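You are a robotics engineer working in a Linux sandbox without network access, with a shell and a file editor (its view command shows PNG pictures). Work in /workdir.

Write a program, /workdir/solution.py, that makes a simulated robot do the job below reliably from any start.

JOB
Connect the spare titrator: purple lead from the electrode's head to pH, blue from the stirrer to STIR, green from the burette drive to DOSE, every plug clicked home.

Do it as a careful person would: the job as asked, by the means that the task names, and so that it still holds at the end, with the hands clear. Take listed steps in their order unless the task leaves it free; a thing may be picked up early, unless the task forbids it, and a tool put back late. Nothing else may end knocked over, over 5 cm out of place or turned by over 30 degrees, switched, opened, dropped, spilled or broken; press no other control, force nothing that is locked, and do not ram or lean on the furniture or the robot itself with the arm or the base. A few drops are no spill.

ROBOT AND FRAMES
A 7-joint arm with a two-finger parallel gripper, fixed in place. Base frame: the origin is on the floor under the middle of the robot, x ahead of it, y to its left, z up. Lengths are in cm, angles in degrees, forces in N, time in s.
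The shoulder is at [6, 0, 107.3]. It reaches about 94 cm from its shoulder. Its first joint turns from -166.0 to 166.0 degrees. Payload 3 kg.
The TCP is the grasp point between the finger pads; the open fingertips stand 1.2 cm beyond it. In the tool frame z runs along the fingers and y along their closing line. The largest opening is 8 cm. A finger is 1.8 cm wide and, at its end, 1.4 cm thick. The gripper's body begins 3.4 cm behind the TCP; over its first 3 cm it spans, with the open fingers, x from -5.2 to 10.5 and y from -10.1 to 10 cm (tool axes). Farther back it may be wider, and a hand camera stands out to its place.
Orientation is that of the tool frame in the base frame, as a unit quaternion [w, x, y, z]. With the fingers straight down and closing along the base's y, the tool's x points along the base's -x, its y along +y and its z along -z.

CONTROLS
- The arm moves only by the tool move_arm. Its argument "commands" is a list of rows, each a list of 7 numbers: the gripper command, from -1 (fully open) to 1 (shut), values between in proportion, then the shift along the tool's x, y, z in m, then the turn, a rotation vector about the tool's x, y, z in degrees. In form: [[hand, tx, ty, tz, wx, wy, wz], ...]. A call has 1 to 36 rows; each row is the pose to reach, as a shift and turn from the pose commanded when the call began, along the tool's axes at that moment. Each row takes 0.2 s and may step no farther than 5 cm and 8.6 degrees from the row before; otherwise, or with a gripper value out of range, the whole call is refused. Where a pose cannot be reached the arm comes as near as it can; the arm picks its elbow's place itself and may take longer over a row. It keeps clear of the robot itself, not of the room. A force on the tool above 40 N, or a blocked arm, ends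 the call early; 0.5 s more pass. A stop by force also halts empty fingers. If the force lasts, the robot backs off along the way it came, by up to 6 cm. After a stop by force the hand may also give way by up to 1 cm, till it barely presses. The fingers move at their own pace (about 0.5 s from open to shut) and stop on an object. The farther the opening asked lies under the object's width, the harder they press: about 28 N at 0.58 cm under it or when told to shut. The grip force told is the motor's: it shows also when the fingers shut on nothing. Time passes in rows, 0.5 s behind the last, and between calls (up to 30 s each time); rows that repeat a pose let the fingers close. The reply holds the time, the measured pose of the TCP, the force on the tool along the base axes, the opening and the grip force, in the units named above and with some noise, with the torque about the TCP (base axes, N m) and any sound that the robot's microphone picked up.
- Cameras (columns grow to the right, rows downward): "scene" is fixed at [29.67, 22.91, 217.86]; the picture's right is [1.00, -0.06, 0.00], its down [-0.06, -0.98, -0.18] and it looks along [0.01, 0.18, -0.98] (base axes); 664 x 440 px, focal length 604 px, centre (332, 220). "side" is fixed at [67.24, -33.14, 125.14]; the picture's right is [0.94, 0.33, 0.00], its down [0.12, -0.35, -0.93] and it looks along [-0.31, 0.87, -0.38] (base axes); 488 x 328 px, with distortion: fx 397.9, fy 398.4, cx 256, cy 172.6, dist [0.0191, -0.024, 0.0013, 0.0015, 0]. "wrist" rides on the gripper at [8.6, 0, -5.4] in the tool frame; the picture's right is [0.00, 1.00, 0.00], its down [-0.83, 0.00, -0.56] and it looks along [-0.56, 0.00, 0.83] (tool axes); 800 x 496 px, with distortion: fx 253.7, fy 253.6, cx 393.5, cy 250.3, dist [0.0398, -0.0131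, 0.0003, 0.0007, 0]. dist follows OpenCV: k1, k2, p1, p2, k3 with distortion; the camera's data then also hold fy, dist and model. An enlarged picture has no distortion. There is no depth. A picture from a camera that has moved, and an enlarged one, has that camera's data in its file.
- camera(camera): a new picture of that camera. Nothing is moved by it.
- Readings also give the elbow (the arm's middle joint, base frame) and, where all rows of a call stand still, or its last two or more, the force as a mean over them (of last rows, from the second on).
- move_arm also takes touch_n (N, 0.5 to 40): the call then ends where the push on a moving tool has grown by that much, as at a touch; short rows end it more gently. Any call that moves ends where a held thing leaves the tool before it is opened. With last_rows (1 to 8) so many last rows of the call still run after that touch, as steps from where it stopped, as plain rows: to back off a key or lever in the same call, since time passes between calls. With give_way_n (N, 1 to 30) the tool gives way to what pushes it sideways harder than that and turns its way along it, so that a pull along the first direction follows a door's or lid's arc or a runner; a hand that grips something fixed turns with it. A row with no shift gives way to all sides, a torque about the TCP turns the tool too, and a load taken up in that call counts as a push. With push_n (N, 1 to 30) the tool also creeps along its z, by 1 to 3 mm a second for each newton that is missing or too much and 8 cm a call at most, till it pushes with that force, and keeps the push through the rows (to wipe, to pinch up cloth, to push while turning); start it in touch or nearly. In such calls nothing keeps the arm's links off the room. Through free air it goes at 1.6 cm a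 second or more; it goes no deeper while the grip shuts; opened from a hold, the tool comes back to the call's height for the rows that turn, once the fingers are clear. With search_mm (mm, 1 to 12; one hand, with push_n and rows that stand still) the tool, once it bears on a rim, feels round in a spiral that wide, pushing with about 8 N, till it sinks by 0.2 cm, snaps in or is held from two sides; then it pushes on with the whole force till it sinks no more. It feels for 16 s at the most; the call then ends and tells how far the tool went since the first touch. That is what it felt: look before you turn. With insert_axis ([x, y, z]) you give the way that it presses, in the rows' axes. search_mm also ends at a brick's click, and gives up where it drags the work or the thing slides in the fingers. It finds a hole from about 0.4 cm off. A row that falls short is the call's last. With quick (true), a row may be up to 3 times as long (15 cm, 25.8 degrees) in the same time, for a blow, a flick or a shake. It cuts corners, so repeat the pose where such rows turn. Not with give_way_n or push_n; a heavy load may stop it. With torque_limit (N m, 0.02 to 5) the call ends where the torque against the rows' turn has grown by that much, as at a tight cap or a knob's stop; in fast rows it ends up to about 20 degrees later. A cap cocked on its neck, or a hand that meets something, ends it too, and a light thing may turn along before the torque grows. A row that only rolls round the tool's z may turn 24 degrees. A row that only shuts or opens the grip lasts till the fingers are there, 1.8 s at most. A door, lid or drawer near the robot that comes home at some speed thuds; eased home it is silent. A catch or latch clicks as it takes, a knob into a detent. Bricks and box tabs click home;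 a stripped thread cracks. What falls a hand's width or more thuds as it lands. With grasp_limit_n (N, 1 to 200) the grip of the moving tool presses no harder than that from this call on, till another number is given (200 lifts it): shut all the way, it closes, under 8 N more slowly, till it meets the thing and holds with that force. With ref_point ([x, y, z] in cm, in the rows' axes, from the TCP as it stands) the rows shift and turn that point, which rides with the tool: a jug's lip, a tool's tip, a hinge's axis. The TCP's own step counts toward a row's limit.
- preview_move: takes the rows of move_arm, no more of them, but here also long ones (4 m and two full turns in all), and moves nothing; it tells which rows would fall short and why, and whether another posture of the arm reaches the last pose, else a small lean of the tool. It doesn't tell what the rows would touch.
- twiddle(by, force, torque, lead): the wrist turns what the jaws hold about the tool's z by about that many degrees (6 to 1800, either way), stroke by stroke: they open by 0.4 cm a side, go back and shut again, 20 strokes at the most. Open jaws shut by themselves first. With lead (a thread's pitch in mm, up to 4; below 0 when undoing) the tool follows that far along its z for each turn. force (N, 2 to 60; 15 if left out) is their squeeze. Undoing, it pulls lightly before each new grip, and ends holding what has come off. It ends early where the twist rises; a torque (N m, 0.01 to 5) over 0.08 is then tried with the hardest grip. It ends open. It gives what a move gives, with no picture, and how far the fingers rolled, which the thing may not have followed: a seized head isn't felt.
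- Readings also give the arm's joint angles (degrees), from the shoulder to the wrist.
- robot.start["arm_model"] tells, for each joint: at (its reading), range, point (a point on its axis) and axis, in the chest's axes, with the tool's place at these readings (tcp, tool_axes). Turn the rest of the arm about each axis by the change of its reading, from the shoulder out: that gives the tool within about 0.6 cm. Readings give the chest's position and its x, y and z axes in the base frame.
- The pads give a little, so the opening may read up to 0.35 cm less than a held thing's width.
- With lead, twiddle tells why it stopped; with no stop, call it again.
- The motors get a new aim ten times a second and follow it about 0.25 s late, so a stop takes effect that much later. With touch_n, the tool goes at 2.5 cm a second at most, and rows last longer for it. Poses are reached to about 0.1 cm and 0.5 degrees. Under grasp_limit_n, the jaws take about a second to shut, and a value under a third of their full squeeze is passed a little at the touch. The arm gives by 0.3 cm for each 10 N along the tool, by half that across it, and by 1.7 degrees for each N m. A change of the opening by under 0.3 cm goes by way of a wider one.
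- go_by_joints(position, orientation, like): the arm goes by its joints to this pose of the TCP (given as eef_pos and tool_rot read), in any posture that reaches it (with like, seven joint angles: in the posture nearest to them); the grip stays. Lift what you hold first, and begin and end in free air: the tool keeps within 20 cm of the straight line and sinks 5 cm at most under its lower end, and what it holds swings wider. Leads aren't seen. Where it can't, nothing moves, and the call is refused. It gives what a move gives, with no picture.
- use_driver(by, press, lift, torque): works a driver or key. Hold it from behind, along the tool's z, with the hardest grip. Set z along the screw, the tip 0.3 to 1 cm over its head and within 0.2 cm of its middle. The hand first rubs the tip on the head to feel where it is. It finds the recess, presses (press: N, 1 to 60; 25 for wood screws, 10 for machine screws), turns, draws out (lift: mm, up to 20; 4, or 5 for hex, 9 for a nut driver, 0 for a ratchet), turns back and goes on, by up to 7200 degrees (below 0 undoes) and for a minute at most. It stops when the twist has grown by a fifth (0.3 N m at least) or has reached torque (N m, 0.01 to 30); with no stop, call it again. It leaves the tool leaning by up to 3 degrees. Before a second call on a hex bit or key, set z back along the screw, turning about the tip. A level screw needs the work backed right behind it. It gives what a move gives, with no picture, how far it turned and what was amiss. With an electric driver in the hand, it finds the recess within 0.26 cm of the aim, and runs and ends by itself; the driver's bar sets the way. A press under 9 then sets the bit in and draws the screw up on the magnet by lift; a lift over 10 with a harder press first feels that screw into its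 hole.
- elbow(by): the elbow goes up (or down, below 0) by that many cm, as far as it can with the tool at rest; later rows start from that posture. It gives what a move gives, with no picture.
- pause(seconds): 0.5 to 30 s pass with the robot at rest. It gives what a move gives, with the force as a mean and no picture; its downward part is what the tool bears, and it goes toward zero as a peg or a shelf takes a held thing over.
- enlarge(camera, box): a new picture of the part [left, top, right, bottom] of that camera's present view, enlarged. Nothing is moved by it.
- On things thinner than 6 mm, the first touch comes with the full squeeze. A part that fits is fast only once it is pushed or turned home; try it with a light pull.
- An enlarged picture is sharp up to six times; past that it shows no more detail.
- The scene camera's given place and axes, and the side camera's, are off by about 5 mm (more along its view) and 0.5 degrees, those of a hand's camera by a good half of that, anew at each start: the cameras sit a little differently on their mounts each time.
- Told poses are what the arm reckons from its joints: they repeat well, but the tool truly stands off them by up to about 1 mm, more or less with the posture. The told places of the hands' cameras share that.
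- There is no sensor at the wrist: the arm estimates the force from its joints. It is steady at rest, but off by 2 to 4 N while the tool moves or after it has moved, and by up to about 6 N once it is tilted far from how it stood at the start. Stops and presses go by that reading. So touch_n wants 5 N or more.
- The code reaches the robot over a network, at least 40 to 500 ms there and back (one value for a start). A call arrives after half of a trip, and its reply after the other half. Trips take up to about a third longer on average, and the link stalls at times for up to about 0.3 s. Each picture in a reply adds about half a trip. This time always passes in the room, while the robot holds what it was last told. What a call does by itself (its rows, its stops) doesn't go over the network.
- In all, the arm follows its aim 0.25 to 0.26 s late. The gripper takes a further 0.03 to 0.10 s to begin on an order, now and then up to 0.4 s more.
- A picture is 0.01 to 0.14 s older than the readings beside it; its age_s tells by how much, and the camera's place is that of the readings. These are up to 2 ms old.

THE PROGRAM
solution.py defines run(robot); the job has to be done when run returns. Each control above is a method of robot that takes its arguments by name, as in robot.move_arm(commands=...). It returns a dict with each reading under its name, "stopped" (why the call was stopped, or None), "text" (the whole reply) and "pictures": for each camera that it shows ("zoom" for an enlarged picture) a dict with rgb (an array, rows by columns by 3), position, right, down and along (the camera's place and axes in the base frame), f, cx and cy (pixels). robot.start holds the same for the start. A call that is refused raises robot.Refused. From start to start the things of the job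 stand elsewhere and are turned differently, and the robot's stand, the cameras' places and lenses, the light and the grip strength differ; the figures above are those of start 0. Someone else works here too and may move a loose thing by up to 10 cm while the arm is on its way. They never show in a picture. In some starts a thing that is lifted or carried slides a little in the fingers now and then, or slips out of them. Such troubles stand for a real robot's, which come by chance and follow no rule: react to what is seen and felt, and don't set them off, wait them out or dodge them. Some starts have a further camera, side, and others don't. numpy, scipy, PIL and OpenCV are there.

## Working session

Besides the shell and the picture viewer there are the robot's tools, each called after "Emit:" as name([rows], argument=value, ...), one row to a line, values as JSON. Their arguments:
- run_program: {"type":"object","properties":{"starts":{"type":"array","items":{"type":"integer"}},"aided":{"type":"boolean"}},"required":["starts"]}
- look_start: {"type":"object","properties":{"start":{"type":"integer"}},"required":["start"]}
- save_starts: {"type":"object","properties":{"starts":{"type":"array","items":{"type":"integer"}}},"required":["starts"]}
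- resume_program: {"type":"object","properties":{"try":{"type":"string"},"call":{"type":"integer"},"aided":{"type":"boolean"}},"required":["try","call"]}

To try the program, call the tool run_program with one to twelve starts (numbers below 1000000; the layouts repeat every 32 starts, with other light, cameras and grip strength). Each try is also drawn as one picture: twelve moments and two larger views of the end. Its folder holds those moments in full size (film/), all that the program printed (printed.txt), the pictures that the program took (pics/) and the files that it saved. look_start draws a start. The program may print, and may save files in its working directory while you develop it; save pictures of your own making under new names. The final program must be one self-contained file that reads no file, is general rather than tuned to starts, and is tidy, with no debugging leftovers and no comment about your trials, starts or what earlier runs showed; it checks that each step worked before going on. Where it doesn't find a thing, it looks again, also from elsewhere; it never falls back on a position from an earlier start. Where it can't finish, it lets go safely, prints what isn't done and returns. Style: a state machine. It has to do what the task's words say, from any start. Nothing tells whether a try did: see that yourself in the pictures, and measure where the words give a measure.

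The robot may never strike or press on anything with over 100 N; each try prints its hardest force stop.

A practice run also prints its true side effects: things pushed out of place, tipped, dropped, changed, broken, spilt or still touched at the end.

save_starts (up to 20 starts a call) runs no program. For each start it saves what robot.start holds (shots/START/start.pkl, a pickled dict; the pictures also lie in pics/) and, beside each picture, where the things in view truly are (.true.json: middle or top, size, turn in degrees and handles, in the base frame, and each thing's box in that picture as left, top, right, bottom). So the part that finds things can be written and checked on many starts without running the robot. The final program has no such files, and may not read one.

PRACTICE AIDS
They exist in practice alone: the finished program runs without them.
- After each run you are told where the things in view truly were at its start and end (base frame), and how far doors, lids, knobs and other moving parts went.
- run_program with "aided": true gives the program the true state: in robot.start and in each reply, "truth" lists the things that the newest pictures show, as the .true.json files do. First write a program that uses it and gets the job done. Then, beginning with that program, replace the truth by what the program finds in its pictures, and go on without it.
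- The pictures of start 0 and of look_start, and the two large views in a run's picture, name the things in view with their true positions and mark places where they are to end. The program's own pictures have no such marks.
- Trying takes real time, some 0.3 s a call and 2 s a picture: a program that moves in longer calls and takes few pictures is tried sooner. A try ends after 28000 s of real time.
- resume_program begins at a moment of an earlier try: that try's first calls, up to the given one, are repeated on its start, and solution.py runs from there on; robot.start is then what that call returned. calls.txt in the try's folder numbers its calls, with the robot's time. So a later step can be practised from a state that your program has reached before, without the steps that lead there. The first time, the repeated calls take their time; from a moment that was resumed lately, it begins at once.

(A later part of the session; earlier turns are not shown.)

```bash
cd /workdir; cat > dev/lib0.py <<'E'
import numpy as np, cv2, pickle
from scipy.spatial.transform import Rotation as Rot
UP=np.array([0,0,1.0])
def unit(v):
    v=np.asarray(v,float); return v/np.linalg.norm(v)
def q2R(q): return Rot.from_quat([q[1],q[2],q[3],q[0]]).as_matrix()
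def R2q(R):
    x,y,z,w=Rot.from_matrix(R).as_quat(); return [float(w),float(x),float(y),float(z)]
def tool_frame(heading,lean):
    """fingers down, leaning toward heading (deg) by lean; camera behind."""
    h=np.radians(heading); t=np.radians(lean)
    f=np.array([np.cos(h),np.sin(h),0])
    z=np.sin(t)*f-np.cos(t)*UP; x=-np.cos(t)*f-np.sin(t)*UP
    return np.column_stack([x,np.cross(z,x),z])
class Cam:
    def __init__(s,p):
        s.rgb=p.get('rgb'); s.pos=np.array(p['position'],float)
        s.R=np.column_stack([p['right'],p['down'],p['along']]).astype(float)
        s.K=np.array([[p['f'],0,p['cx']],[0,p.get('fy',p['f']),p['cy']],[0,0,1.]])
        s.dist=np.array(p.get('dist',[0]*5),float)
    def proj(s,P):
        P=np.atleast_2d(P); c=(P-s.pos)@s.R
        return cv2.projectPoints(c,np.zeros(3),np.zeros(3),s.K,s.dist)[0].reshape(-1,2)
    def ray(s,uv):
        uv=np.atleast_2d(np.array(uv,float))
        n=cv2.undistortPoints(uv.reshape(-1,1,2),s.K,s.dist).reshape(-1,2)
        d=np.column_stack([n,np.ones(len(n))])@s.R.T
        return d/np.linalg.norm(d,axis=1,keepdims=True)
    def plane(s,uv,z):
        d=s.ray(uv); return s.pos+d*((z-s.pos[2])/d[:,2:3])
class Arm:
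    def __init__(s,robot):
        s.r=robot; s.note(robot.start); s.g=-1
    def note(s,o):
        s.o=o; s.p=np.array(o['eef_pos'],float); s.R=q2R(o['tool_rot']); return o
    def goto(s,p,R=None,g=None,step=3.5,turn=7,**kw):
        R=s.R if R is None else R
        if g is not None: s.g=g
        while True:
            d=s.R.T@(np.asarray(p,float)-s.p); w=Rot.from_matrix(s.R.T@R).as_rotvec(degrees=True)
            n=int(max(1,np.ceil(np.linalg.norm(d)/step),np.ceil(np.linalg.norm(w)/turn)))
            rows=[[float(s.g),*(d*i/n/100).tolist(),*(w*i/n).tolist()] for i in range(1,min(n,36)+1)]
            o=s.note(s.r.move_arm(commands=rows,**kw))
            if n<=36 or o['stopped']: return o
E
cat > dev/explore1.py <<'E'
def run(robot):
    a=Arm(robot)
    def zoom(cam,P,half,src=None):
        pic=robot.camera(camera=cam)['pictures'][cam] if src is None else src
        u,v=Cam(pic).proj(P)[0]
        try:
            o=robot.enlarge(camera=cam,box=[int(u-half),int(v-half*0.62),int(u+half),int(v+half*0.62)])
            z=o['pictures']['zoom']; print('zoom',z['rgb'].shape,z['f'],z['cx'],z['cy'],z['along'],o['clock'])
        except robot.Refused as e: print('refused',e)
    zoom('side',a.p+[0,0,5],110,robot.start['pictures']['side'])
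    o=a.goto([36,42,100],tool_frame(47,0)); print(o['text'],list(o['pictures']),list(o))
    zoom('side',a.p+[0,0,5],110)
    robot.camera(camera='wrist')
    o=a.goto([41,47,88],tool_frame(47,15)); print(o['text'])
    robot.camera(camera='wrist')
    o=robot.enlarge(camera='wrist',box=[250,150,550,336]); print(o['text'])
    o=a.goto([57,27.9,84],tool_frame(-40,0)); print(o['text'])
    w=robot.camera(camera='wrist')['pictures']['wrist']
    zoom('wrist',[56.8,27.9,74.6],66,w)
    zoom('wrist',[55.8,37.7,74.7],66,w)
    zoom('wrist',[48.7,37.3,74.7],66,w)
    zoom('side',a.p+[0,0,3],110)
    o=a.goto([50,30,100],tool_frame(0,0)); print(o['text'])
    zoom('side',a.p+[0,0,3],110)
E
cat dev/lib0.py dev/explore1.py > solution.py
```

```text
(no output)
```

Emit:
run_program(starts=[0])

```text
start 0: the program crashed; ended at 1 s after 1 calls; force stops 0; side effects: none; picture: runs/004_start0/film.png
truly, at the start (base frame, cm): green lead middle [39.6, 42.4, 74.3]; green plug middle [22.2, 56.5, 74.6], turned 50.0 degrees; green plug middle [56.8, 27.9, 74.6], turned -130.0 degrees; blue lead middle [33.4, 53.9, 74.3]; blue plug middle [18.0, 70.3, 74.7], turned 47.0 degrees; blue plug middle [48.7, 37.3, 74.7], turned -137.0 degrees; purple lead middle [35.6, 51.5, 74.4]; purple plug middle [15.6, 65.4, 74.7], turned 46.0 degrees; purple plug middle [55.8, 37.7, 74.7], turned -125.0 degrees; white flask middle [62.0, 7.2, 74.9], turned -37.0 degrees; green case middle [67.4, 13.6, 74.8], turned -51.0 degrees
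truly, at the end (base frame, cm): green lead middle [39.6, 42.4, 74.3]; green plug middle [22.2, 56.5, 74.6], turned 50.0 degrees; green plug middle [56.8, 27.9, 74.6], turned -130.0 degrees; blue lead middle [33.4, 53.9, 74.3]; blue plug middle [18.0, 70.3, 74.7], turned 47.0 degrees; blue plug middle [48.7, 37.3, 74.7], turned -137.0 degrees; purple lead middle [35.6, 51.5, 74.4]; purple plug middle [15.6, 65.4, 74.7], turned 46.0 degrees; purple plug middle [55.8, 37.7, 74.7], turned -125.0 degrees; white flask middle [62.0, 7.2, 74.9], turned -37.0 degrees; green case middle [67.4, 13.6, 74.8], turned -51.0 degrees
Traceback (most recent call last):
  File "solution.py", line 54, in run
    zoom('side',a.p+[0,0,5],110,robot.start['pictures']['side'])
    ~~~~^^^^^^^^^^^^^^^^^^^^^^^^^^^^^^^^^^^^^^^^^^^^^^^^^^^^^^^^
  File "solution.py", line 52, in zoom
    z=o['pictures']['zoom']; print('zoom',z['rgb'].shape,z['f'],z['cx'],z['cy'],z['along'],o['clock'])
                                                                                           ~^^^^^^^^^
KeyError: 'clock'
```

```bash
cd /workdir; sed -i "s/,z\['along'\],o\['clock'\])/,z['along'],list(o))/" dev/explore1.py; cat dev/lib0.py dev/explore1.py > solution.py; ls runs/004_start0 runs/004_start0/*
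```

```text
runs/004_start0/calls.txt
runs/004_start0/film.png
runs/004_start0/printed.txt
runs/004_start0/solution.py

runs/004_start0:
calls.txt
film
film.png
pics
printed.txt
solution.py

runs/004_start0/film:
00_0s.png
01_0s.png
02_0s.png
03_0s.png
04_0s.png
05_0s.png
06_1s.png
07_1s.png
08_1s.png
09_1s.png
10_1s.png
11_1s.png

runs/004_start0/pics:
000_scene.json
000_scene.png
000_side.json
000_side.png
000_wrist.json
000_wrist.png
001_zoom.json
001_zoom.png
```

Emit:
run_program(starts=[0], aided=true)

```text
start 0: the program ran to its end; ended at 19 s after 18 calls; force stops 0; side effects: none; picture: runs/005_start0/film.png
truly, at the start (base frame, cm): green lead middle [39.6, 42.4, 74.3]; green plug middle [22.2, 56.5, 74.6], turned 50.0 degrees; green plug middle [56.8, 27.9, 74.6], turned -130.0 degrees; blue lead middle [33.4, 53.9, 74.3]; blue plug middle [18.0, 70.3, 74.7], turned 47.0 degrees; blue plug middle [48.7, 37.3, 74.7], turned -137.0 degrees; purple lead middle [35.6, 51.5, 74.4]; purple plug middle [15.6, 65.4, 74.7], turned 46.0 degrees; purple plug middle [55.8, 37.7, 74.7], turned -125.0 degrees; white flask middle [62.0, 7.2, 74.9], turned -37.0 degrees; green case middle [67.4, 13.6, 74.8], turned -51.0 degrees
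truly, at the end (base frame, cm): green lead middle [39.6, 42.4, 74.3]; green plug middle [22.2, 56.5, 74.6], turned 50.0 degrees; green plug middle [56.8, 27.9, 74.6], turned -130.0 degrees; blue lead middle [33.4, 53.9, 74.3]; blue plug middle [18.0, 70.3, 74.7], turned 47.0 degrees; blue plug middle [48.7, 37.3, 74.7], turned -137.0 degrees; purple lead middle [35.6, 51.5, 74.4]; purple plug middle [15.6, 65.4, 74.7], turned 46.0 degrees; purple plug middle [55.8, 37.7, 74.7], turned -125.0 degrees; green case middle [67.4, 13.6, 74.8], turned -51.0 degrees; white flask middle [62.0, 7.2, 74.9], turned -37.0 degrees; tin middle [73.4, 19.7, 74.8], turned -30.0 degrees
truly, parts that move: mailer left inner wall turns from 90 (shut) to 0 (open) degrees: 0 at the start, 0 to 0 on the way, 0 at the end; mailer left wall top turns from 90 (shut) to 0 (open) degrees: 0 at the start, 0 to 0 on the way, 0 at the end; mailer left outer wall turns from 90 (shut) to 0 (open) degrees: 0 at the start, 0 to 0 on the way, 0 at the end; mailer left back ear turns from 90 (shut) to 0 (open) degrees: 0 at the start, 0 to 0 on the way, 0 at the end
e tool's z of: [110.0, -210.0]
chest position: [0.02, -0.01, 107.31]
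chest axes: [[1.0, 0.0001, 0.0], [-0.0001, 1.0, 0.0001], [0.0, -0.0001, 1.0]] [] ['stopped', 'text', 'clock', 'eef_pos', 'tool_rot', 'ft_force', 'ft_torque', 'grip_width', 'grip_force', 'joint angles', 'elbow', "joints allow a turn about the tool's z of", 'chest position', 'chest axes', 'truth', 'pictures']
zoom (327, 488, 3) 883.4 292.9 290.1 [-0.3088  0.874  -0.3753] ['stopped', 'text', '2.22 times; it has an f, cx and cy of its own', 'truth', 'pictures']
clock: 7.4
eef_pos: [41.06, 47.04, 88.05]
tool_rot: [0.122, -0.394, 0.909, 0.053]
ft_force: [-0.2, -0.5, -0.2]
ft_torque: [-0.07, 0.07, -0.16]
grip_width: 8.0
grip_force: 0.1
joint angles: [32.9, 20.2, 18.5, 129.4, -23.9, 17.4, 24.6]
elbow: [19.89, 12.1, 134.3]
joints allow a turn about the tool's z of: [150.0, -260.0]
chest position: [0.03, 0.0, 107.31]
chest axes: [[1.0, 0.0, -0.0001], [0.0, 1.0, -0.0001], [0.0001, 0.0001, 1.0]]
2.70 times; it has an f, cx and cy of its own
clock: 12.1
eef_pos: [56.98, 27.86, 84.01]
tool_rot: [-0.002, 0.344, 0.939, 0.001]
ft_force: [0.1, 0.9, 0.8]
ft_torque: [-0.2, 0.07, -0.14]
grip_width: 8.0
grip_force: 0.0
joint angles: [26.7, 25.9, 1.9, 120.5, -1.1, 33.7, 69.6]
elbow: [24.79, 9.8, 132.1]
joints allow a turn about the tool's z of: [90.0, -310.0]
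chest position: [0.03, -0.01, 107.31]
chest axes: [[1.0, 0.0, -0.0001], [0.0, 1.0, 0.0], [0.0001, 0.0, 1.0]]
zoom (499, 800, 3) 1541.8 409.3 372.5 [ 0.4286 -0.361  -0.8282] ['stopped', 'text', '6.08 times; it has an f, cx and cy of its own', 'truth', 'pictures']
zoom (499, 800, 3) 1563.0 -416.1 1109.5 [ 0.4285 -0.361  -0.8282] ['stopped', 'text', '6.16 times; it has an f, cx and cy of its own', 'truth', 'pictures']
refused -86 is not a number from 0 to 496
zoom (327, 488, 3) 885.8 113.5 8.9 [-0.3088  0.874  -0.3753] ['stopped', 'text', '2.23 times; it has an f, cx and cy of its own', 'truth', 'pictures']
clock: 17.8
eef_pos: [49.96, 29.99, 99.91]
tool_rot: [0.001, 0.0, 1.0, 0.0]
ft_force: [1.6, -0.1, 1.2]
ft_torque: [0.1, 0.19, -0.15]
grip_width: 8.0
grip_force: 0.1
joint angles: [24.8, 2.3, 9.5, 127.1, -0.6, 50.6, 34.7]
elbow: [13.89, 5.2, 138.59]
joints allow a turn about the tool's z of: [80.0, -240.0]
chest position: [0.01, -0.01, 107.31]
chest axes: [[1.0, 0.0, 0.0], [0.0, 1.0, 0.0], [0.0, 0.0, 1.0]]
zoom (327, 488, 3) 884.4 184.5 215.0 [-0.3088  0.874  -0.3753] ['stopped', 'text', '2.22 times; it has an f, cx and cy of its own', 'truth', 'pictures']
```

```bash
cd /workdir; ls runs/005_start0/pics | grep png; cat runs/005_start0/calls.txt; cat > dev/mont.py <<'E'
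import sys,cv2,numpy as np,os
out=sys.argv[1]; cols=int(sys.argv[2]); W=int(sys.argv[3]); fs=sys.argv[4:]
ims=[]
for f in fs:
    im=cv2.imread(f); im=cv2.resize(im,(W,int(im.shape[0]*W/im.shape[1])),interpolation=cv2.INTER_AREA if W<im.shape[1] else cv2.INTER_CUBIC)
    cv2.putText(im,os.path.basename(f)[:-4],(4,18),0,0.6,(0,0,255),2); ims.append(im)
H=max(i.shape[0] for i in ims)
ims=[np.pad(i,((0,H-i.shape[0]),(0,0),(0,0))) for i in ims]
while len(ims)%cols: ims.append(np.zeros_like(ims[0]))
cv2.imwrite(out,np.vstack([np.hstack(ims[i:i+cols]) for i in range(0,len(ims),cols)]))
E
python3 dev/mont.py view/a.png 3 660 $(ls runs/005_start0/pics/*.png | grep -v 000_)
```

```text
000_scene.png
000_side.png
000_wrist.png
001_zoom.png
003_side.png
004_zoom.png
005_wrist.png
008_wrist.png
009_zoom.png
012_wrist.png
013_zoom.png
014_zoom.png
015_side.png
016_zoom.png
019_side.png
020_zoom.png
1 0.2 s enlarge
2 3.9 s move_arm
3 4.3 s camera
4 4.9 s enlarge
5 5.5 s camera
6 7.4 s move_arm
7 7.8 s camera
8 8.4 s enlarge
9 12.1 s move_arm
10 12.5 s camera
11 13.1 s enlarge
12 13.7 s enlarge
13 14.7 s camera
14 15.3 s enlarge
15 17.8 s move_arm
16 18.2 s camera
17 18.9 s enlarge
```

View /workdir/view/a.png

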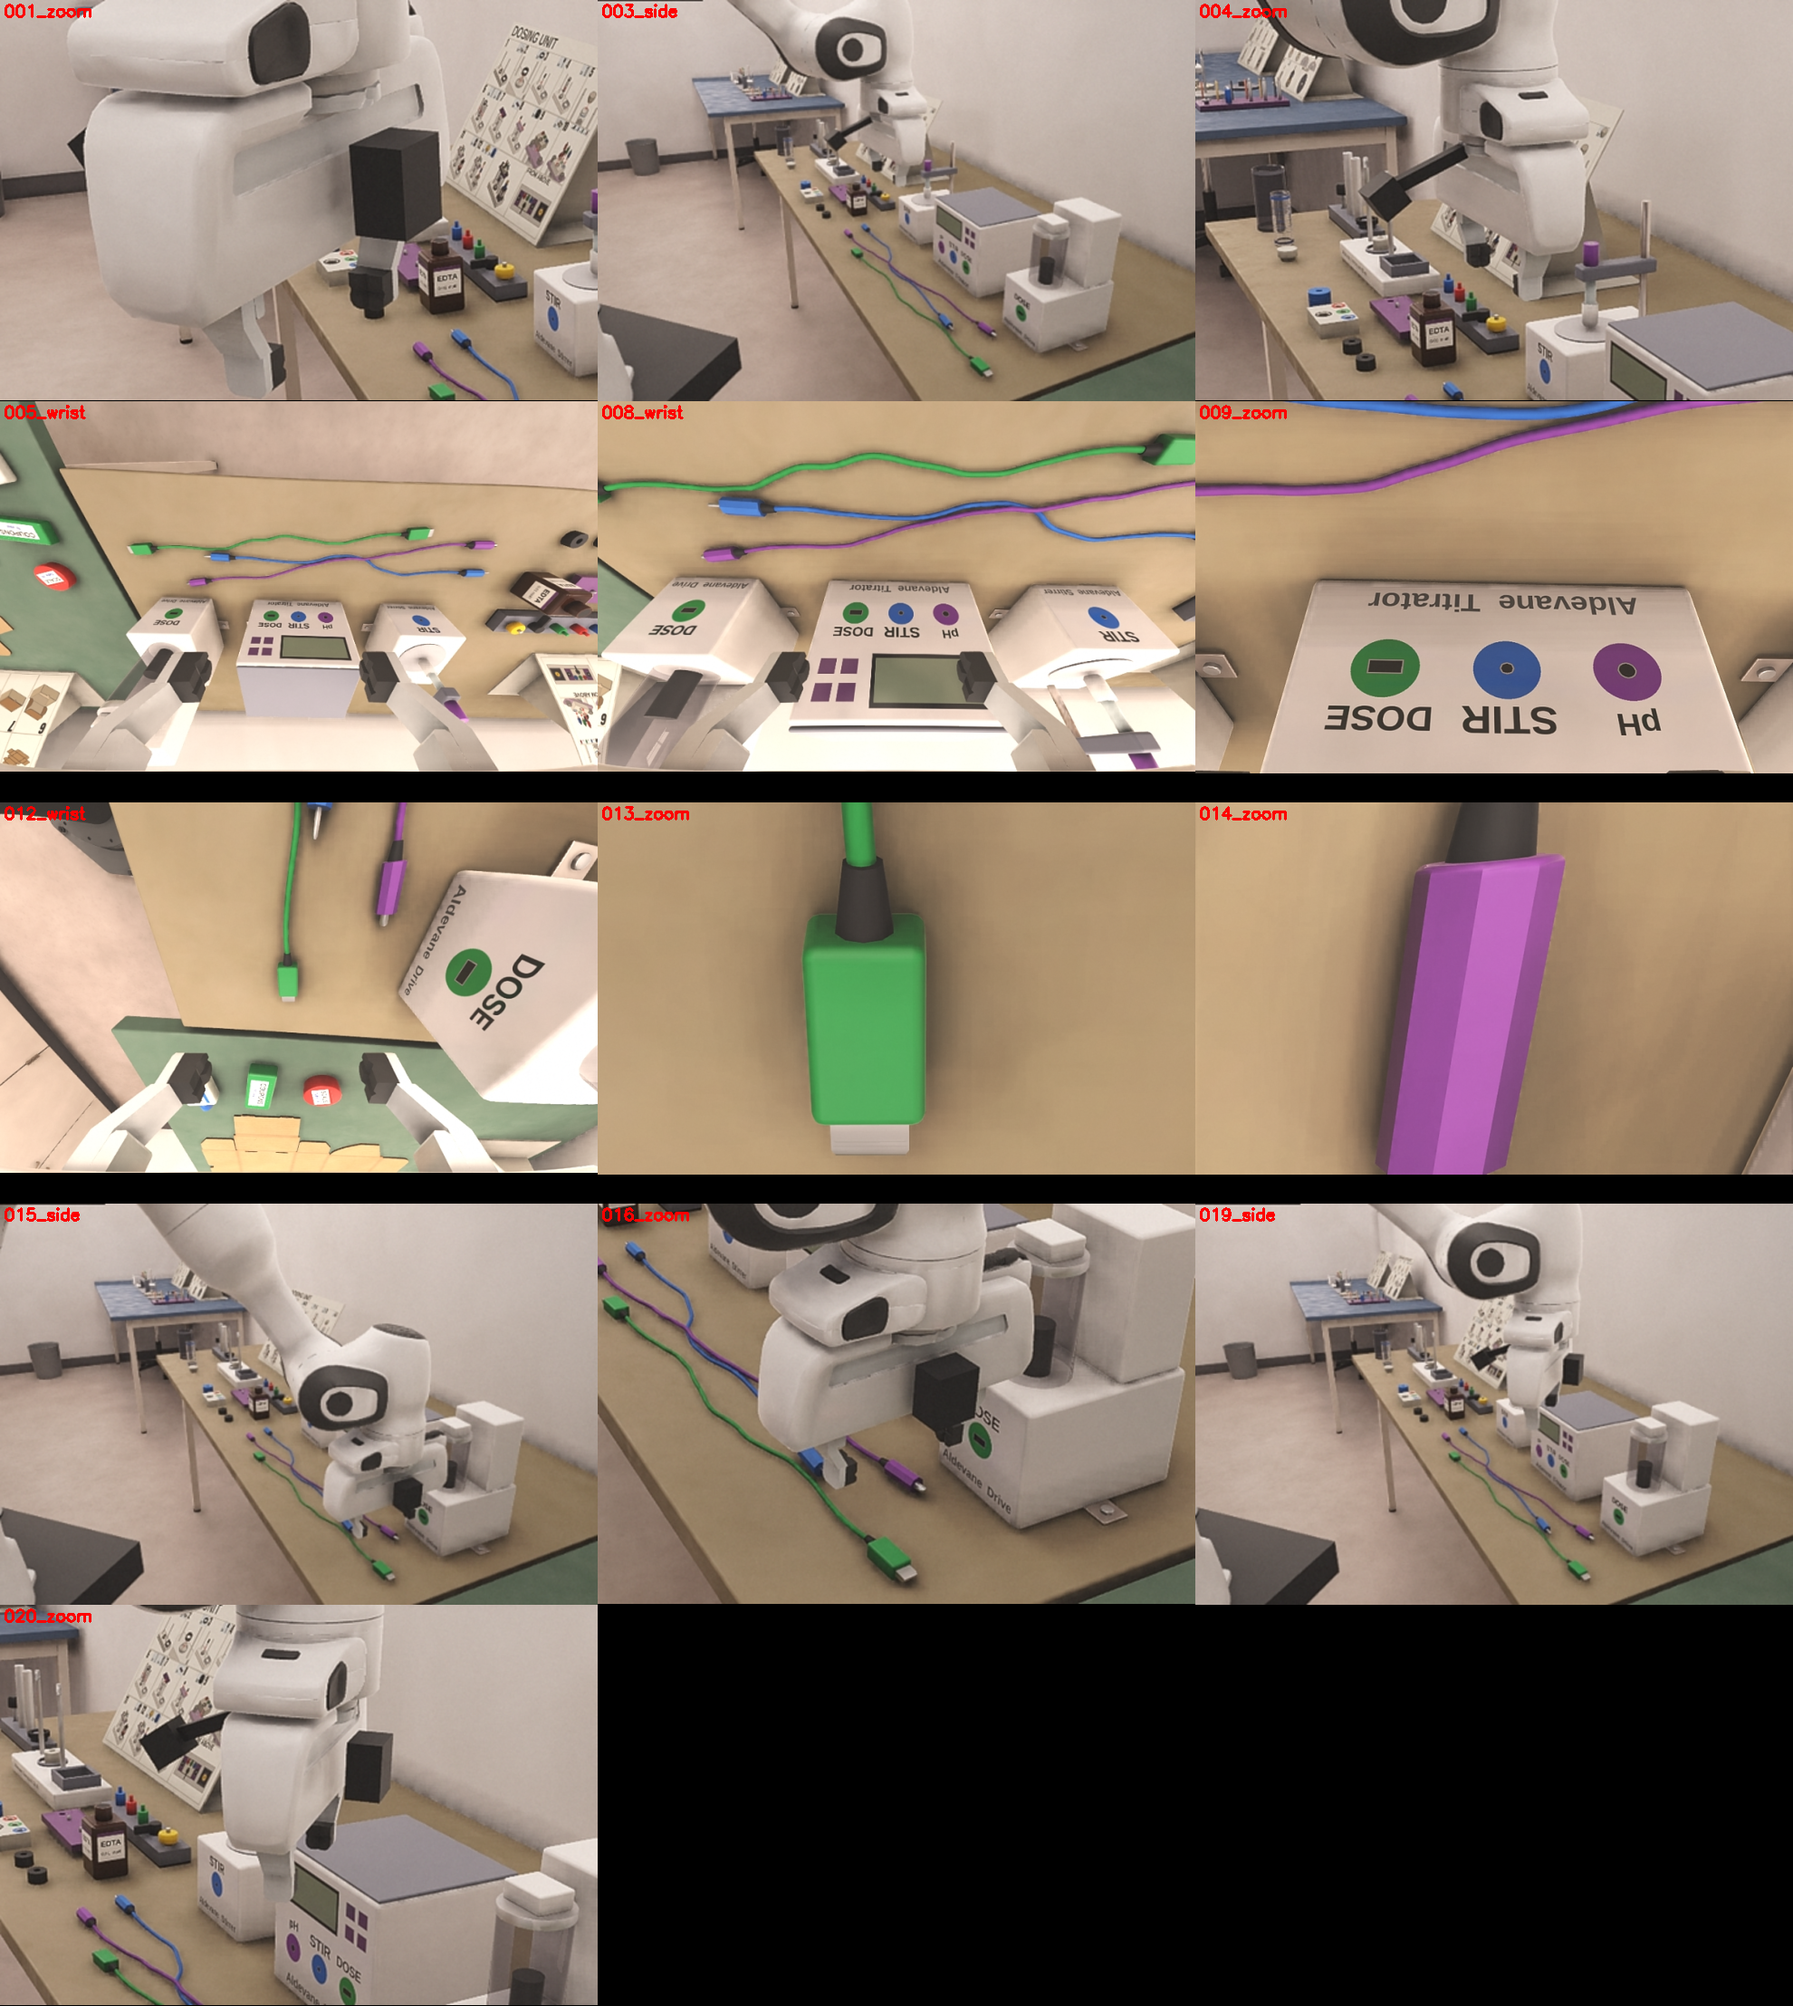

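```bash
cd /workdir; cat > dev/explore2.py <<'E'
def run(robot):
    a=Arm(robot); shots=[]
    def zoom(cam,P,half,tag):
        pic=robot.camera(camera=cam)['pictures'][cam]
        u,v=Cam(pic).proj(P)[0]
        try:
            o=robot.enlarge(camera=cam,box=[int(u-half),int(v-half*0.66),int(u+half),int(v+half*0.66)])
            shots.append((tag,o['pictures']['zoom'],a.p.copy(),a.R.copy(),pic))
        except robot.Refused as e: print('refused',e)
    c=Cam(robot.start['pictures']['scene'])
    P=np.array([42,25,105.0])
    d=P-c.pos; h=np.degrees(np.arctan2(d[1],d[0]))
    R=tool_frame(h-90,0)
    y=unit(d); x=unit(np.cross(y,-UP)); z=np.cross(x,y); R=np.column_stack([x,y,z])
    a.goto(P,R,g=0.65); zoom('scene',P+[0,0,7],150,'lat')
    zoom('scene',P+[0,0,1],60,'lat2')
    a.goto(P,R@Rot.from_euler('z',-90,degrees=True).as_matrix()); zoom('scene',P+[0,0,7],150,'front')
    zoom('scene',P+[0,0,1],60,'front2')
    zoom('scene',[56.2,28.1,74.6],50,'g')
    zoom('scene',[62.6,40.1,74.7],50,'b')
    zoom('scene',[67.9,28.6,74.7],50,'p')
    zoom('wrist',a.p,70,'w')
    pickle.dump(shots,open('shots2.pkl','wb'))
E
cat dev/lib0.py dev/explore2.py > solution.py
```

```text
(no output)
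```

Emit:
run_program(starts=[3], aided=true)

```text
start 3: the program ran to its end; ended at 7 s after 18 calls; force stops 0; side effects: none; picture: runs/006_start3/film.png
truly, at the start (base frame, cm): green lead middle [39.7, 43.3, 74.3]; green plug middle [23.0, 58.3, 74.6], turned 48.0 degrees; green plug middle [56.2, 28.1, 74.6], turned -132.0 degrees; blue lead middle [43.6, 52.5, 74.6]; blue plug middle [25.7, 66.5, 74.7], turned -126.0 degrees; blue plug middle [62.6, 40.1, 74.7], turned 58.0 degrees; purple lead middle [50.6, 45.4, 74.5]; purple plug middle [35.0, 64.2, 74.7], turned -136.0 degrees; purple plug middle [67.9, 28.6, 74.7], turned 55.0 degrees
truly, at the end (base frame, cm): green lead middle [39.7, 43.3, 74.3]; green plug middle [23.0, 58.3, 74.6], turned 48.0 degrees; green plug middle [56.2, 28.1, 74.6], turned -132.0 degrees; blue lead middle [43.6, 52.5, 74.6]; blue plug middle [25.7, 66.5, 74.7], turned -126.0 degrees; blue plug middle [62.6, 40.1, 74.7], turned 58.0 degrees; purple lead middle [50.6, 45.4, 74.5]; purple plug middle [35.0, 64.2, 74.7], turned -136.0 degrees; purple plug middle [67.9, 28.6, 74.7], turned 55.0 degrees; white flask middle [69.1, 7.2, 74.9], turned -37.0 degrees
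refused -13 is not a number from 0 to 440
refused -13 is not a number from 0 to 440
```

```bash
cd /workdir; sed -i 's/P=np.array(\[42,25,105.0\])/P=np.array([40,22,90.0])/' dev/explore2.py; cat dev/lib0.py dev/explore2.py > solution.py
```

```text
(no output)
```

Emit:
run_program(starts=[3], aided=true)

```text
start 3: the program ran to its end; ended at 8 s after 18 calls; force stops 0; side effects: none; picture: runs/007_start3/film.png
truly, at the start (base frame, cm): green lead middle [39.7, 43.3, 74.3]; green plug middle [23.0, 58.3, 74.6], turned 48.0 degrees; green plug middle [56.2, 28.1, 74.6], turned -132.0 degrees; blue lead middle [43.6, 52.5, 74.6]; blue plug middle [25.7, 66.5, 74.7], turned -126.0 degrees; blue plug middle [62.6, 40.1, 74.7], turned 58.0 degrees; purple lead middle [50.6, 45.4, 74.5]; purple plug middle [35.0, 64.2, 74.7], turned -136.0 degrees; purple plug middle [67.9, 28.6, 74.7], turned 55.0 degrees
truly, at the end (base frame, cm): green lead middle [39.7, 43.3, 74.3]; green plug middle [23.0, 58.3, 74.6], turned 48.0 degrees; green plug middle [56.2, 28.1, 74.6], turned -132.0 degrees; blue lead middle [43.6, 52.5, 74.6]; blue plug middle [25.7, 66.5, 74.7], turned -126.0 degrees; blue plug middle [62.6, 40.1, 74.7], turned 58.0 degrees; purple lead middle [50.6, 45.4, 74.5]; purple plug middle [35.0, 64.2, 74.7], turned -136.0 degrees; purple plug middle [67.9, 28.6, 74.7], turned 55.0 degrees; white flask middle [69.1, 7.2, 74.9], turned -37.0 degrees; green case middle [74.5, 13.7, 74.8], turned -51.0 degrees; tin middle [80.5, 19.7, 74.8], turned -30.0 degrees
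```

```bash
cd /workdir; cat > dev/grid.py <<'E'
import sys; sys.path.insert(0,'dev')
from lib0 import *
S=pickle.load(open('runs/007_start3/shots2.pkl','rb'))
ims=[]
for tag,z,p,R,_ in S:
    c=Cam(z); im=np.ascontiguousarray(z['rgb'][:,:,::-1]); im=cv2.resize(im,None,fx=1.5,fy=1.5,interpolation=cv2.INTER_CUBIC)
    if tag[:3] in('lat','fro'):
        ax=0 if tag.startswith('lat') else 1
        for a in range(-12,13):
            for b in range(-16,3):
                q=np.zeros(3); q[ax]=a; q[2]=b
                u,v=(c.proj(p+R@q)[0]+.5)*1.5-.5
                cv2.circle(im,(int(round(u)),int(round(v))),2 if a%5 or b%5 else 4,(0,0,255) if a and b else (0,255,0),-1)
    cv2.imwrite(f'view/g_{tag}.png',im)
E
python3 dev/grid.py; python3 dev/mont.py view/a.png 2 996 view/g_lat.png view/g_lat2.png view/g_front.png view/g_front2.png;  python3 dev/mont.py view/b.png 2 700 view/g_g.png view/g_b.png view/g_p.png view/g_w.png
```

```text
(no output)
```

View /workdir/view/a.png

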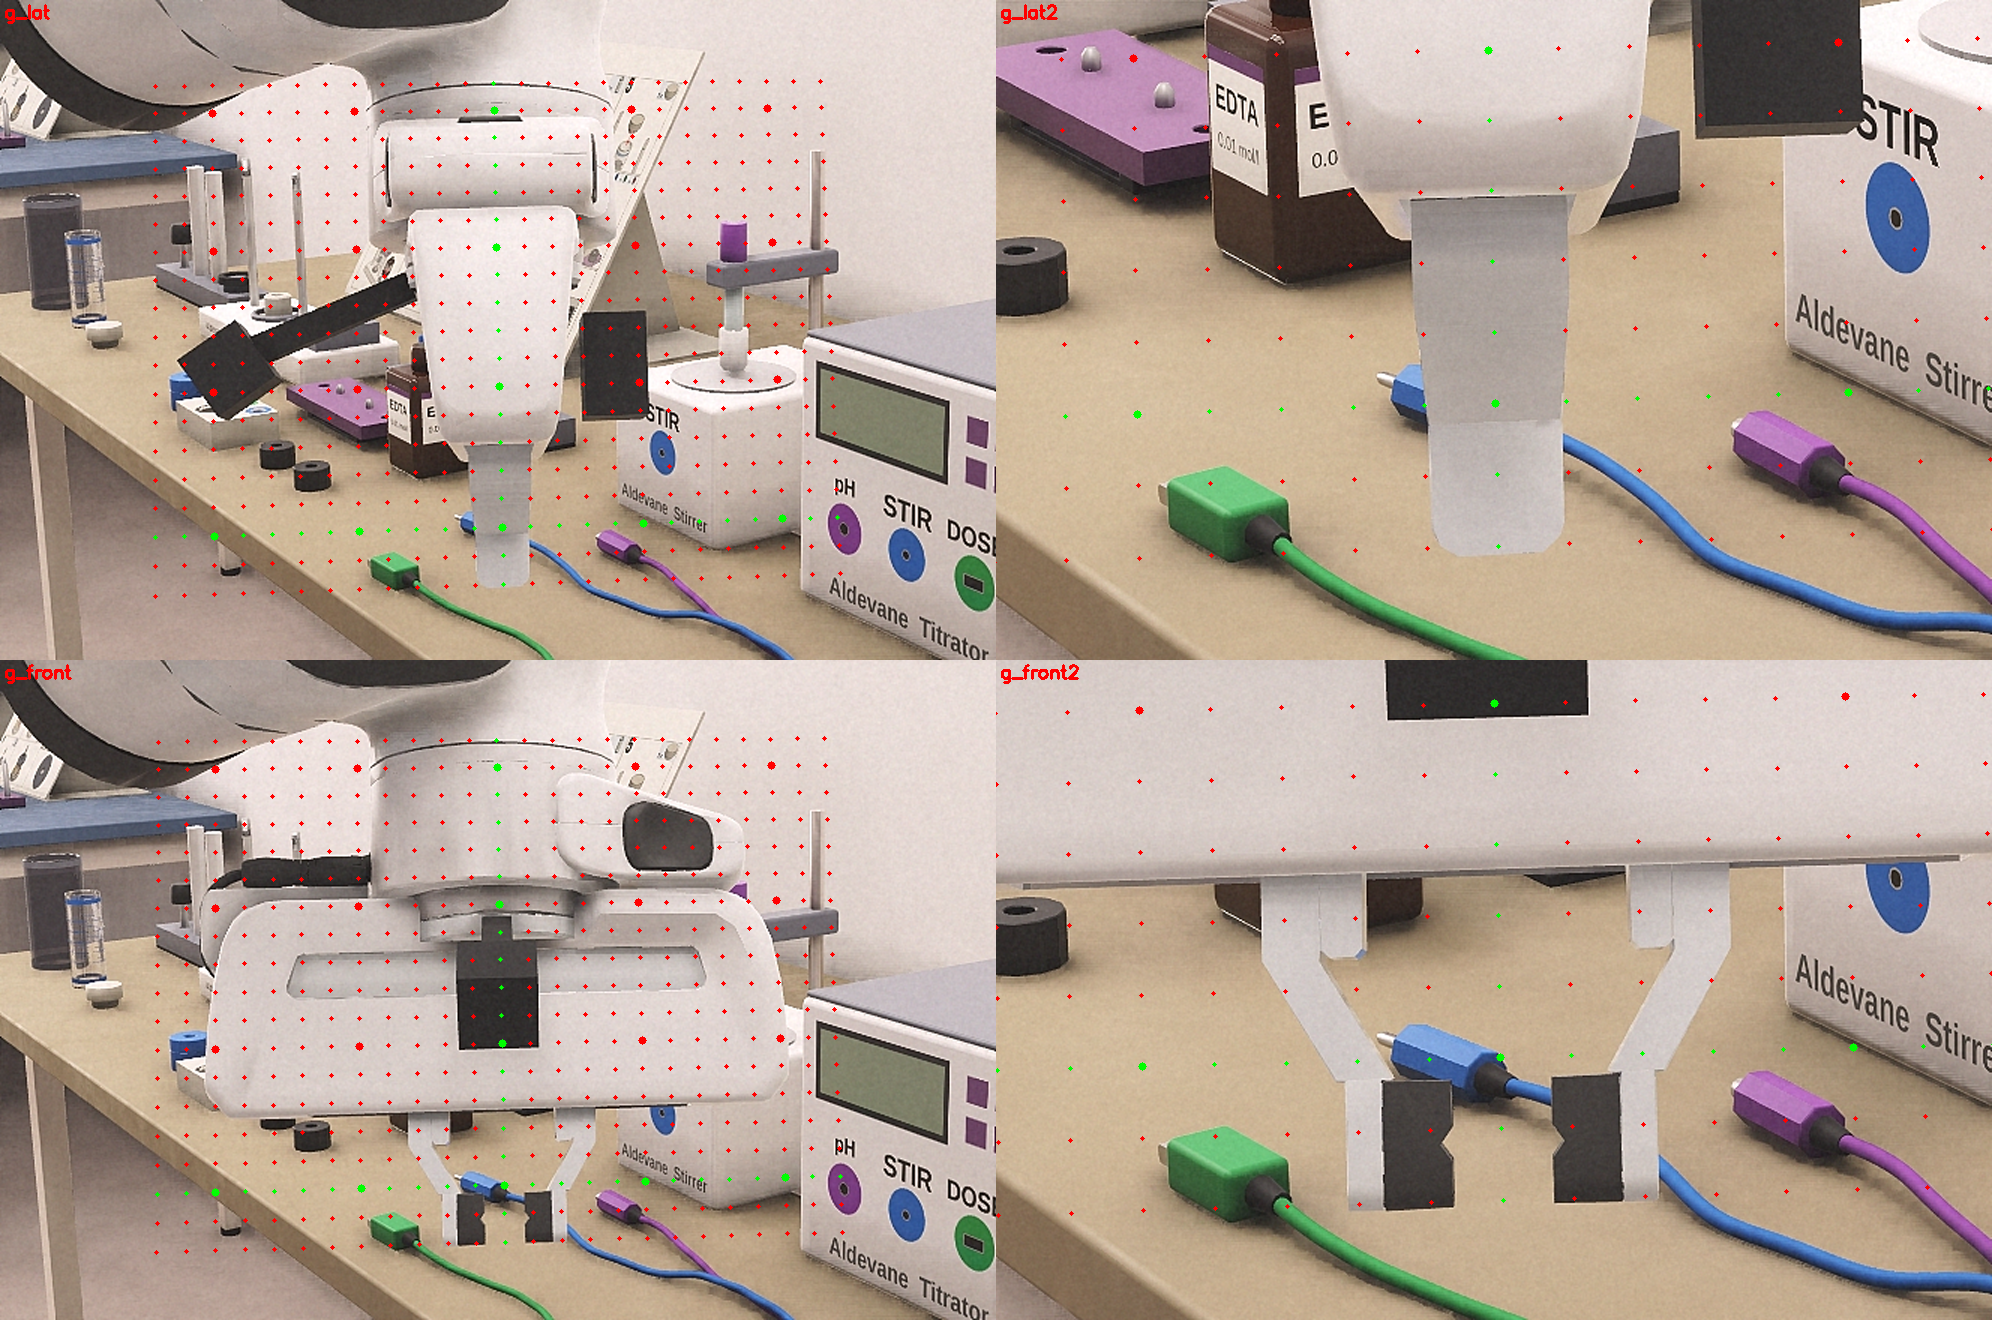

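View /workdir/view/b.png

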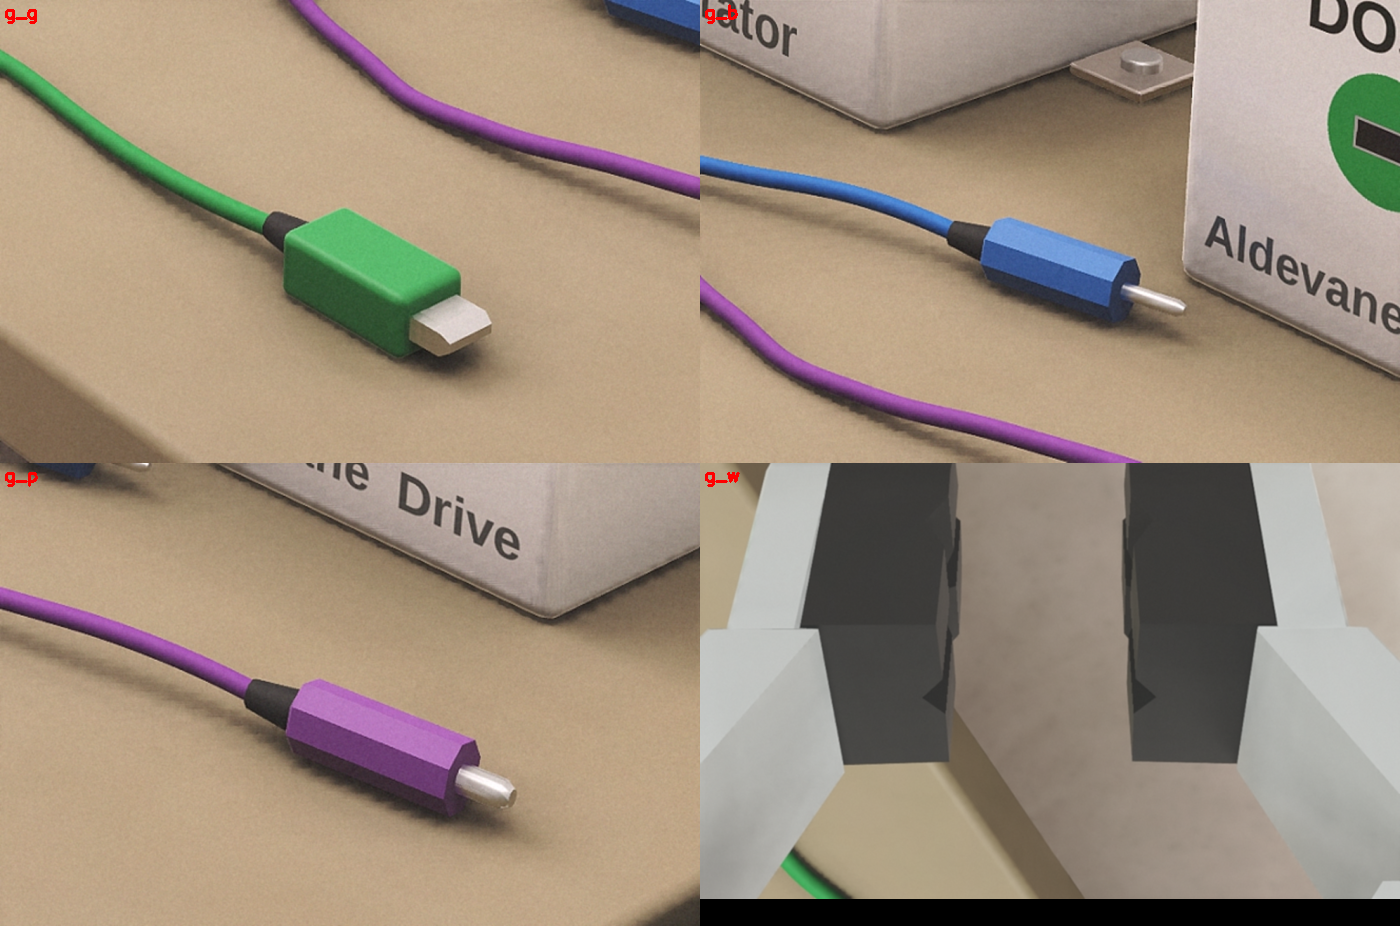

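```bash
cd /workdir; cat > dev/explore3.py <<'E'
def run(robot):
    a=Arm(robot); shots=[]
    def shot(tag):
        pic=robot.camera(camera='wrist')['pictures']['wrist']; shots.append((tag,pic,a.p.copy(),a.R.copy())); return pic
    def zoom(pic,P,half,tag):
        u,v=Cam(pic).proj(P)[0]
        u=np.clip(u,half,799-half); v=np.clip(v,half*.62+1,494-half*.62)
        o=robot.enlarge(camera='wrist',box=[int(u-half),int(v-half*0.62),int(u+half),int(v+half*0.62)])
        shots.append((tag,o['pictures']['zoom'],a.p.copy(),a.R.copy()))
    O=np.array([45.5,52.5,74]); h=np.radians(48); f=np.array([np.cos(h),np.sin(h),0]); l=np.array([-f[1],f[0],0])
    W=lambda lat,fw,z:O+lat*l+fw*f+z*UP
    a.goto(W(0,-12,30),tool_frame(48,0))
    for lat in(-18,0,18):
        a.goto(W(lat,-10,16),tool_frame(48,20)); p=shot(f'f{lat}')
        zoom(p,W(lat,0,6),130,f'fz{lat}')
    a.goto(W(18,-10,32),tool_frame(48,0))
    for lat in(18,0,-18):
        a.goto(W(lat,6,32),tool_frame(48,-10)); p=shot(f't{lat}')
        zoom(p,W(lat,6,12),170,f'tz{lat}')
    a.goto(W(18,-8,32),tool_frame(48,0))
    o=a.goto(W(18,-6,26),tool_frame(48,60));print(o['text']); p=shot('e'); zoom(p,W(18,4,18),100,'ez')
    a.goto(W(30,-12,26),tool_frame(48,10)); p=shot('left')
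    pickle.dump(shots,open('shots.pkl','wb'))
E
cat dev/lib0.py dev/explore3.py > solution.py
```

```text
(no output)
```

Emit:
run_program(starts=[0], aided=true)

```text
start 0: the program ran to its end; ended at 38 s after 26 calls; force stops 0; side effects: none; picture: runs/008_start0/film.png
truly, at the start (base frame, cm): green lead middle [39.6, 42.4, 74.3]; green plug middle [22.2, 56.5, 74.6], turned 50.0 degrees; green plug middle [56.8, 27.9, 74.6], turned -130.0 degrees; blue lead middle [33.4, 53.9, 74.3]; blue plug middle [18.0, 70.3, 74.7], turned 47.0 degrees; blue plug middle [48.7, 37.3, 74.7], turned -137.0 degrees; purple lead middle [35.6, 51.5, 74.4]; purple plug middle [15.6, 65.4, 74.7], turned 46.0 degrees; purple plug middle [55.8, 37.7, 74.7], turned -125.0 degrees; white flask middle [62.0, 7.2, 74.9], turned -37.0 degrees; green case middle [67.4, 13.6, 74.8], turned -51.0 degrees
truly, at the end (base frame, cm): green lead middle [39.6, 42.4, 74.3]; green plug middle [22.2, 56.5, 74.6], turned 50.0 degrees; green plug middle [56.8, 27.9, 74.6], turned -130.0 degrees; blue lead middle [33.4, 53.9, 74.3]; blue plug middle [18.0, 70.3, 74.7], turned 47.0 degrees; blue plug middle [48.7, 37.3, 74.7], turned -137.0 degrees; purple lead middle [35.6, 51.5, 74.4]; purple plug middle [15.6, 65.4, 74.7], turned 46.0 degrees; purple plug middle [55.8, 37.7, 74.7], turned -125.0 degrees; square titrant bottle middle [11.2, 79.8, 78.4], turned -45.0 degrees; head thumb nut middle [4.5, 74.5, 74.8], turned -45.0 degrees; vent filter middle [16.9, 86.5, 76.8], turned -45.0 degrees; head thumb nut middle [0.2, 78.7, 74.8], turned -45.0 degrees; valve lever middle [13.0, 88.8, 76.3], turned -45.0 degrees; green hose union middle [10.7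, 92.7, 77.0], turned -45.0 degrees; head plate middle [2.2, 89.2, 75.8], turned -45.0 degrees
truly, parts that move: mailer left inner wall turns from 90 (shut) to 0 (open) degrees: 0 at the start, 0 to 0 on the way, 0 at the end; mailer left wall top turns from 90 (shut) to 0 (open) degrees: 0 at the start, 0 to 0 on the way, 0 at the end
clock: 33.2
eef_pos: [28.11, 60.07, 99.97]
tool_rot: [0.452, -0.353, 0.792, 0.208]
ft_force: [-0.6, -0.3, 0.3]
ft_torque: [-0.08, -0.1, -0.11]
grip_width: 8.0
grip_force: 0.0
joint angles: [136.3, 39.6, -66.7, 135.5, 3.0, -24.1, 41.5]
elbow: [-5.08, 21.1, 129.6]
joints allow a turn about the tool's z of: [130.0, -310.0]
chest position: [0.02, -0.01, 107.31]
chest axes: [[1.0, 0.0, -0.0001], [0.0, 1.0, 0.0], [0.0001, 0.0, 1.0]]
```

```bash
cd /workdir; python3 dev/mont.py view/a.png 3 660 $(ls runs/008_start0/pics/*.png | grep -v 000_)
```

```text
(no output)
```

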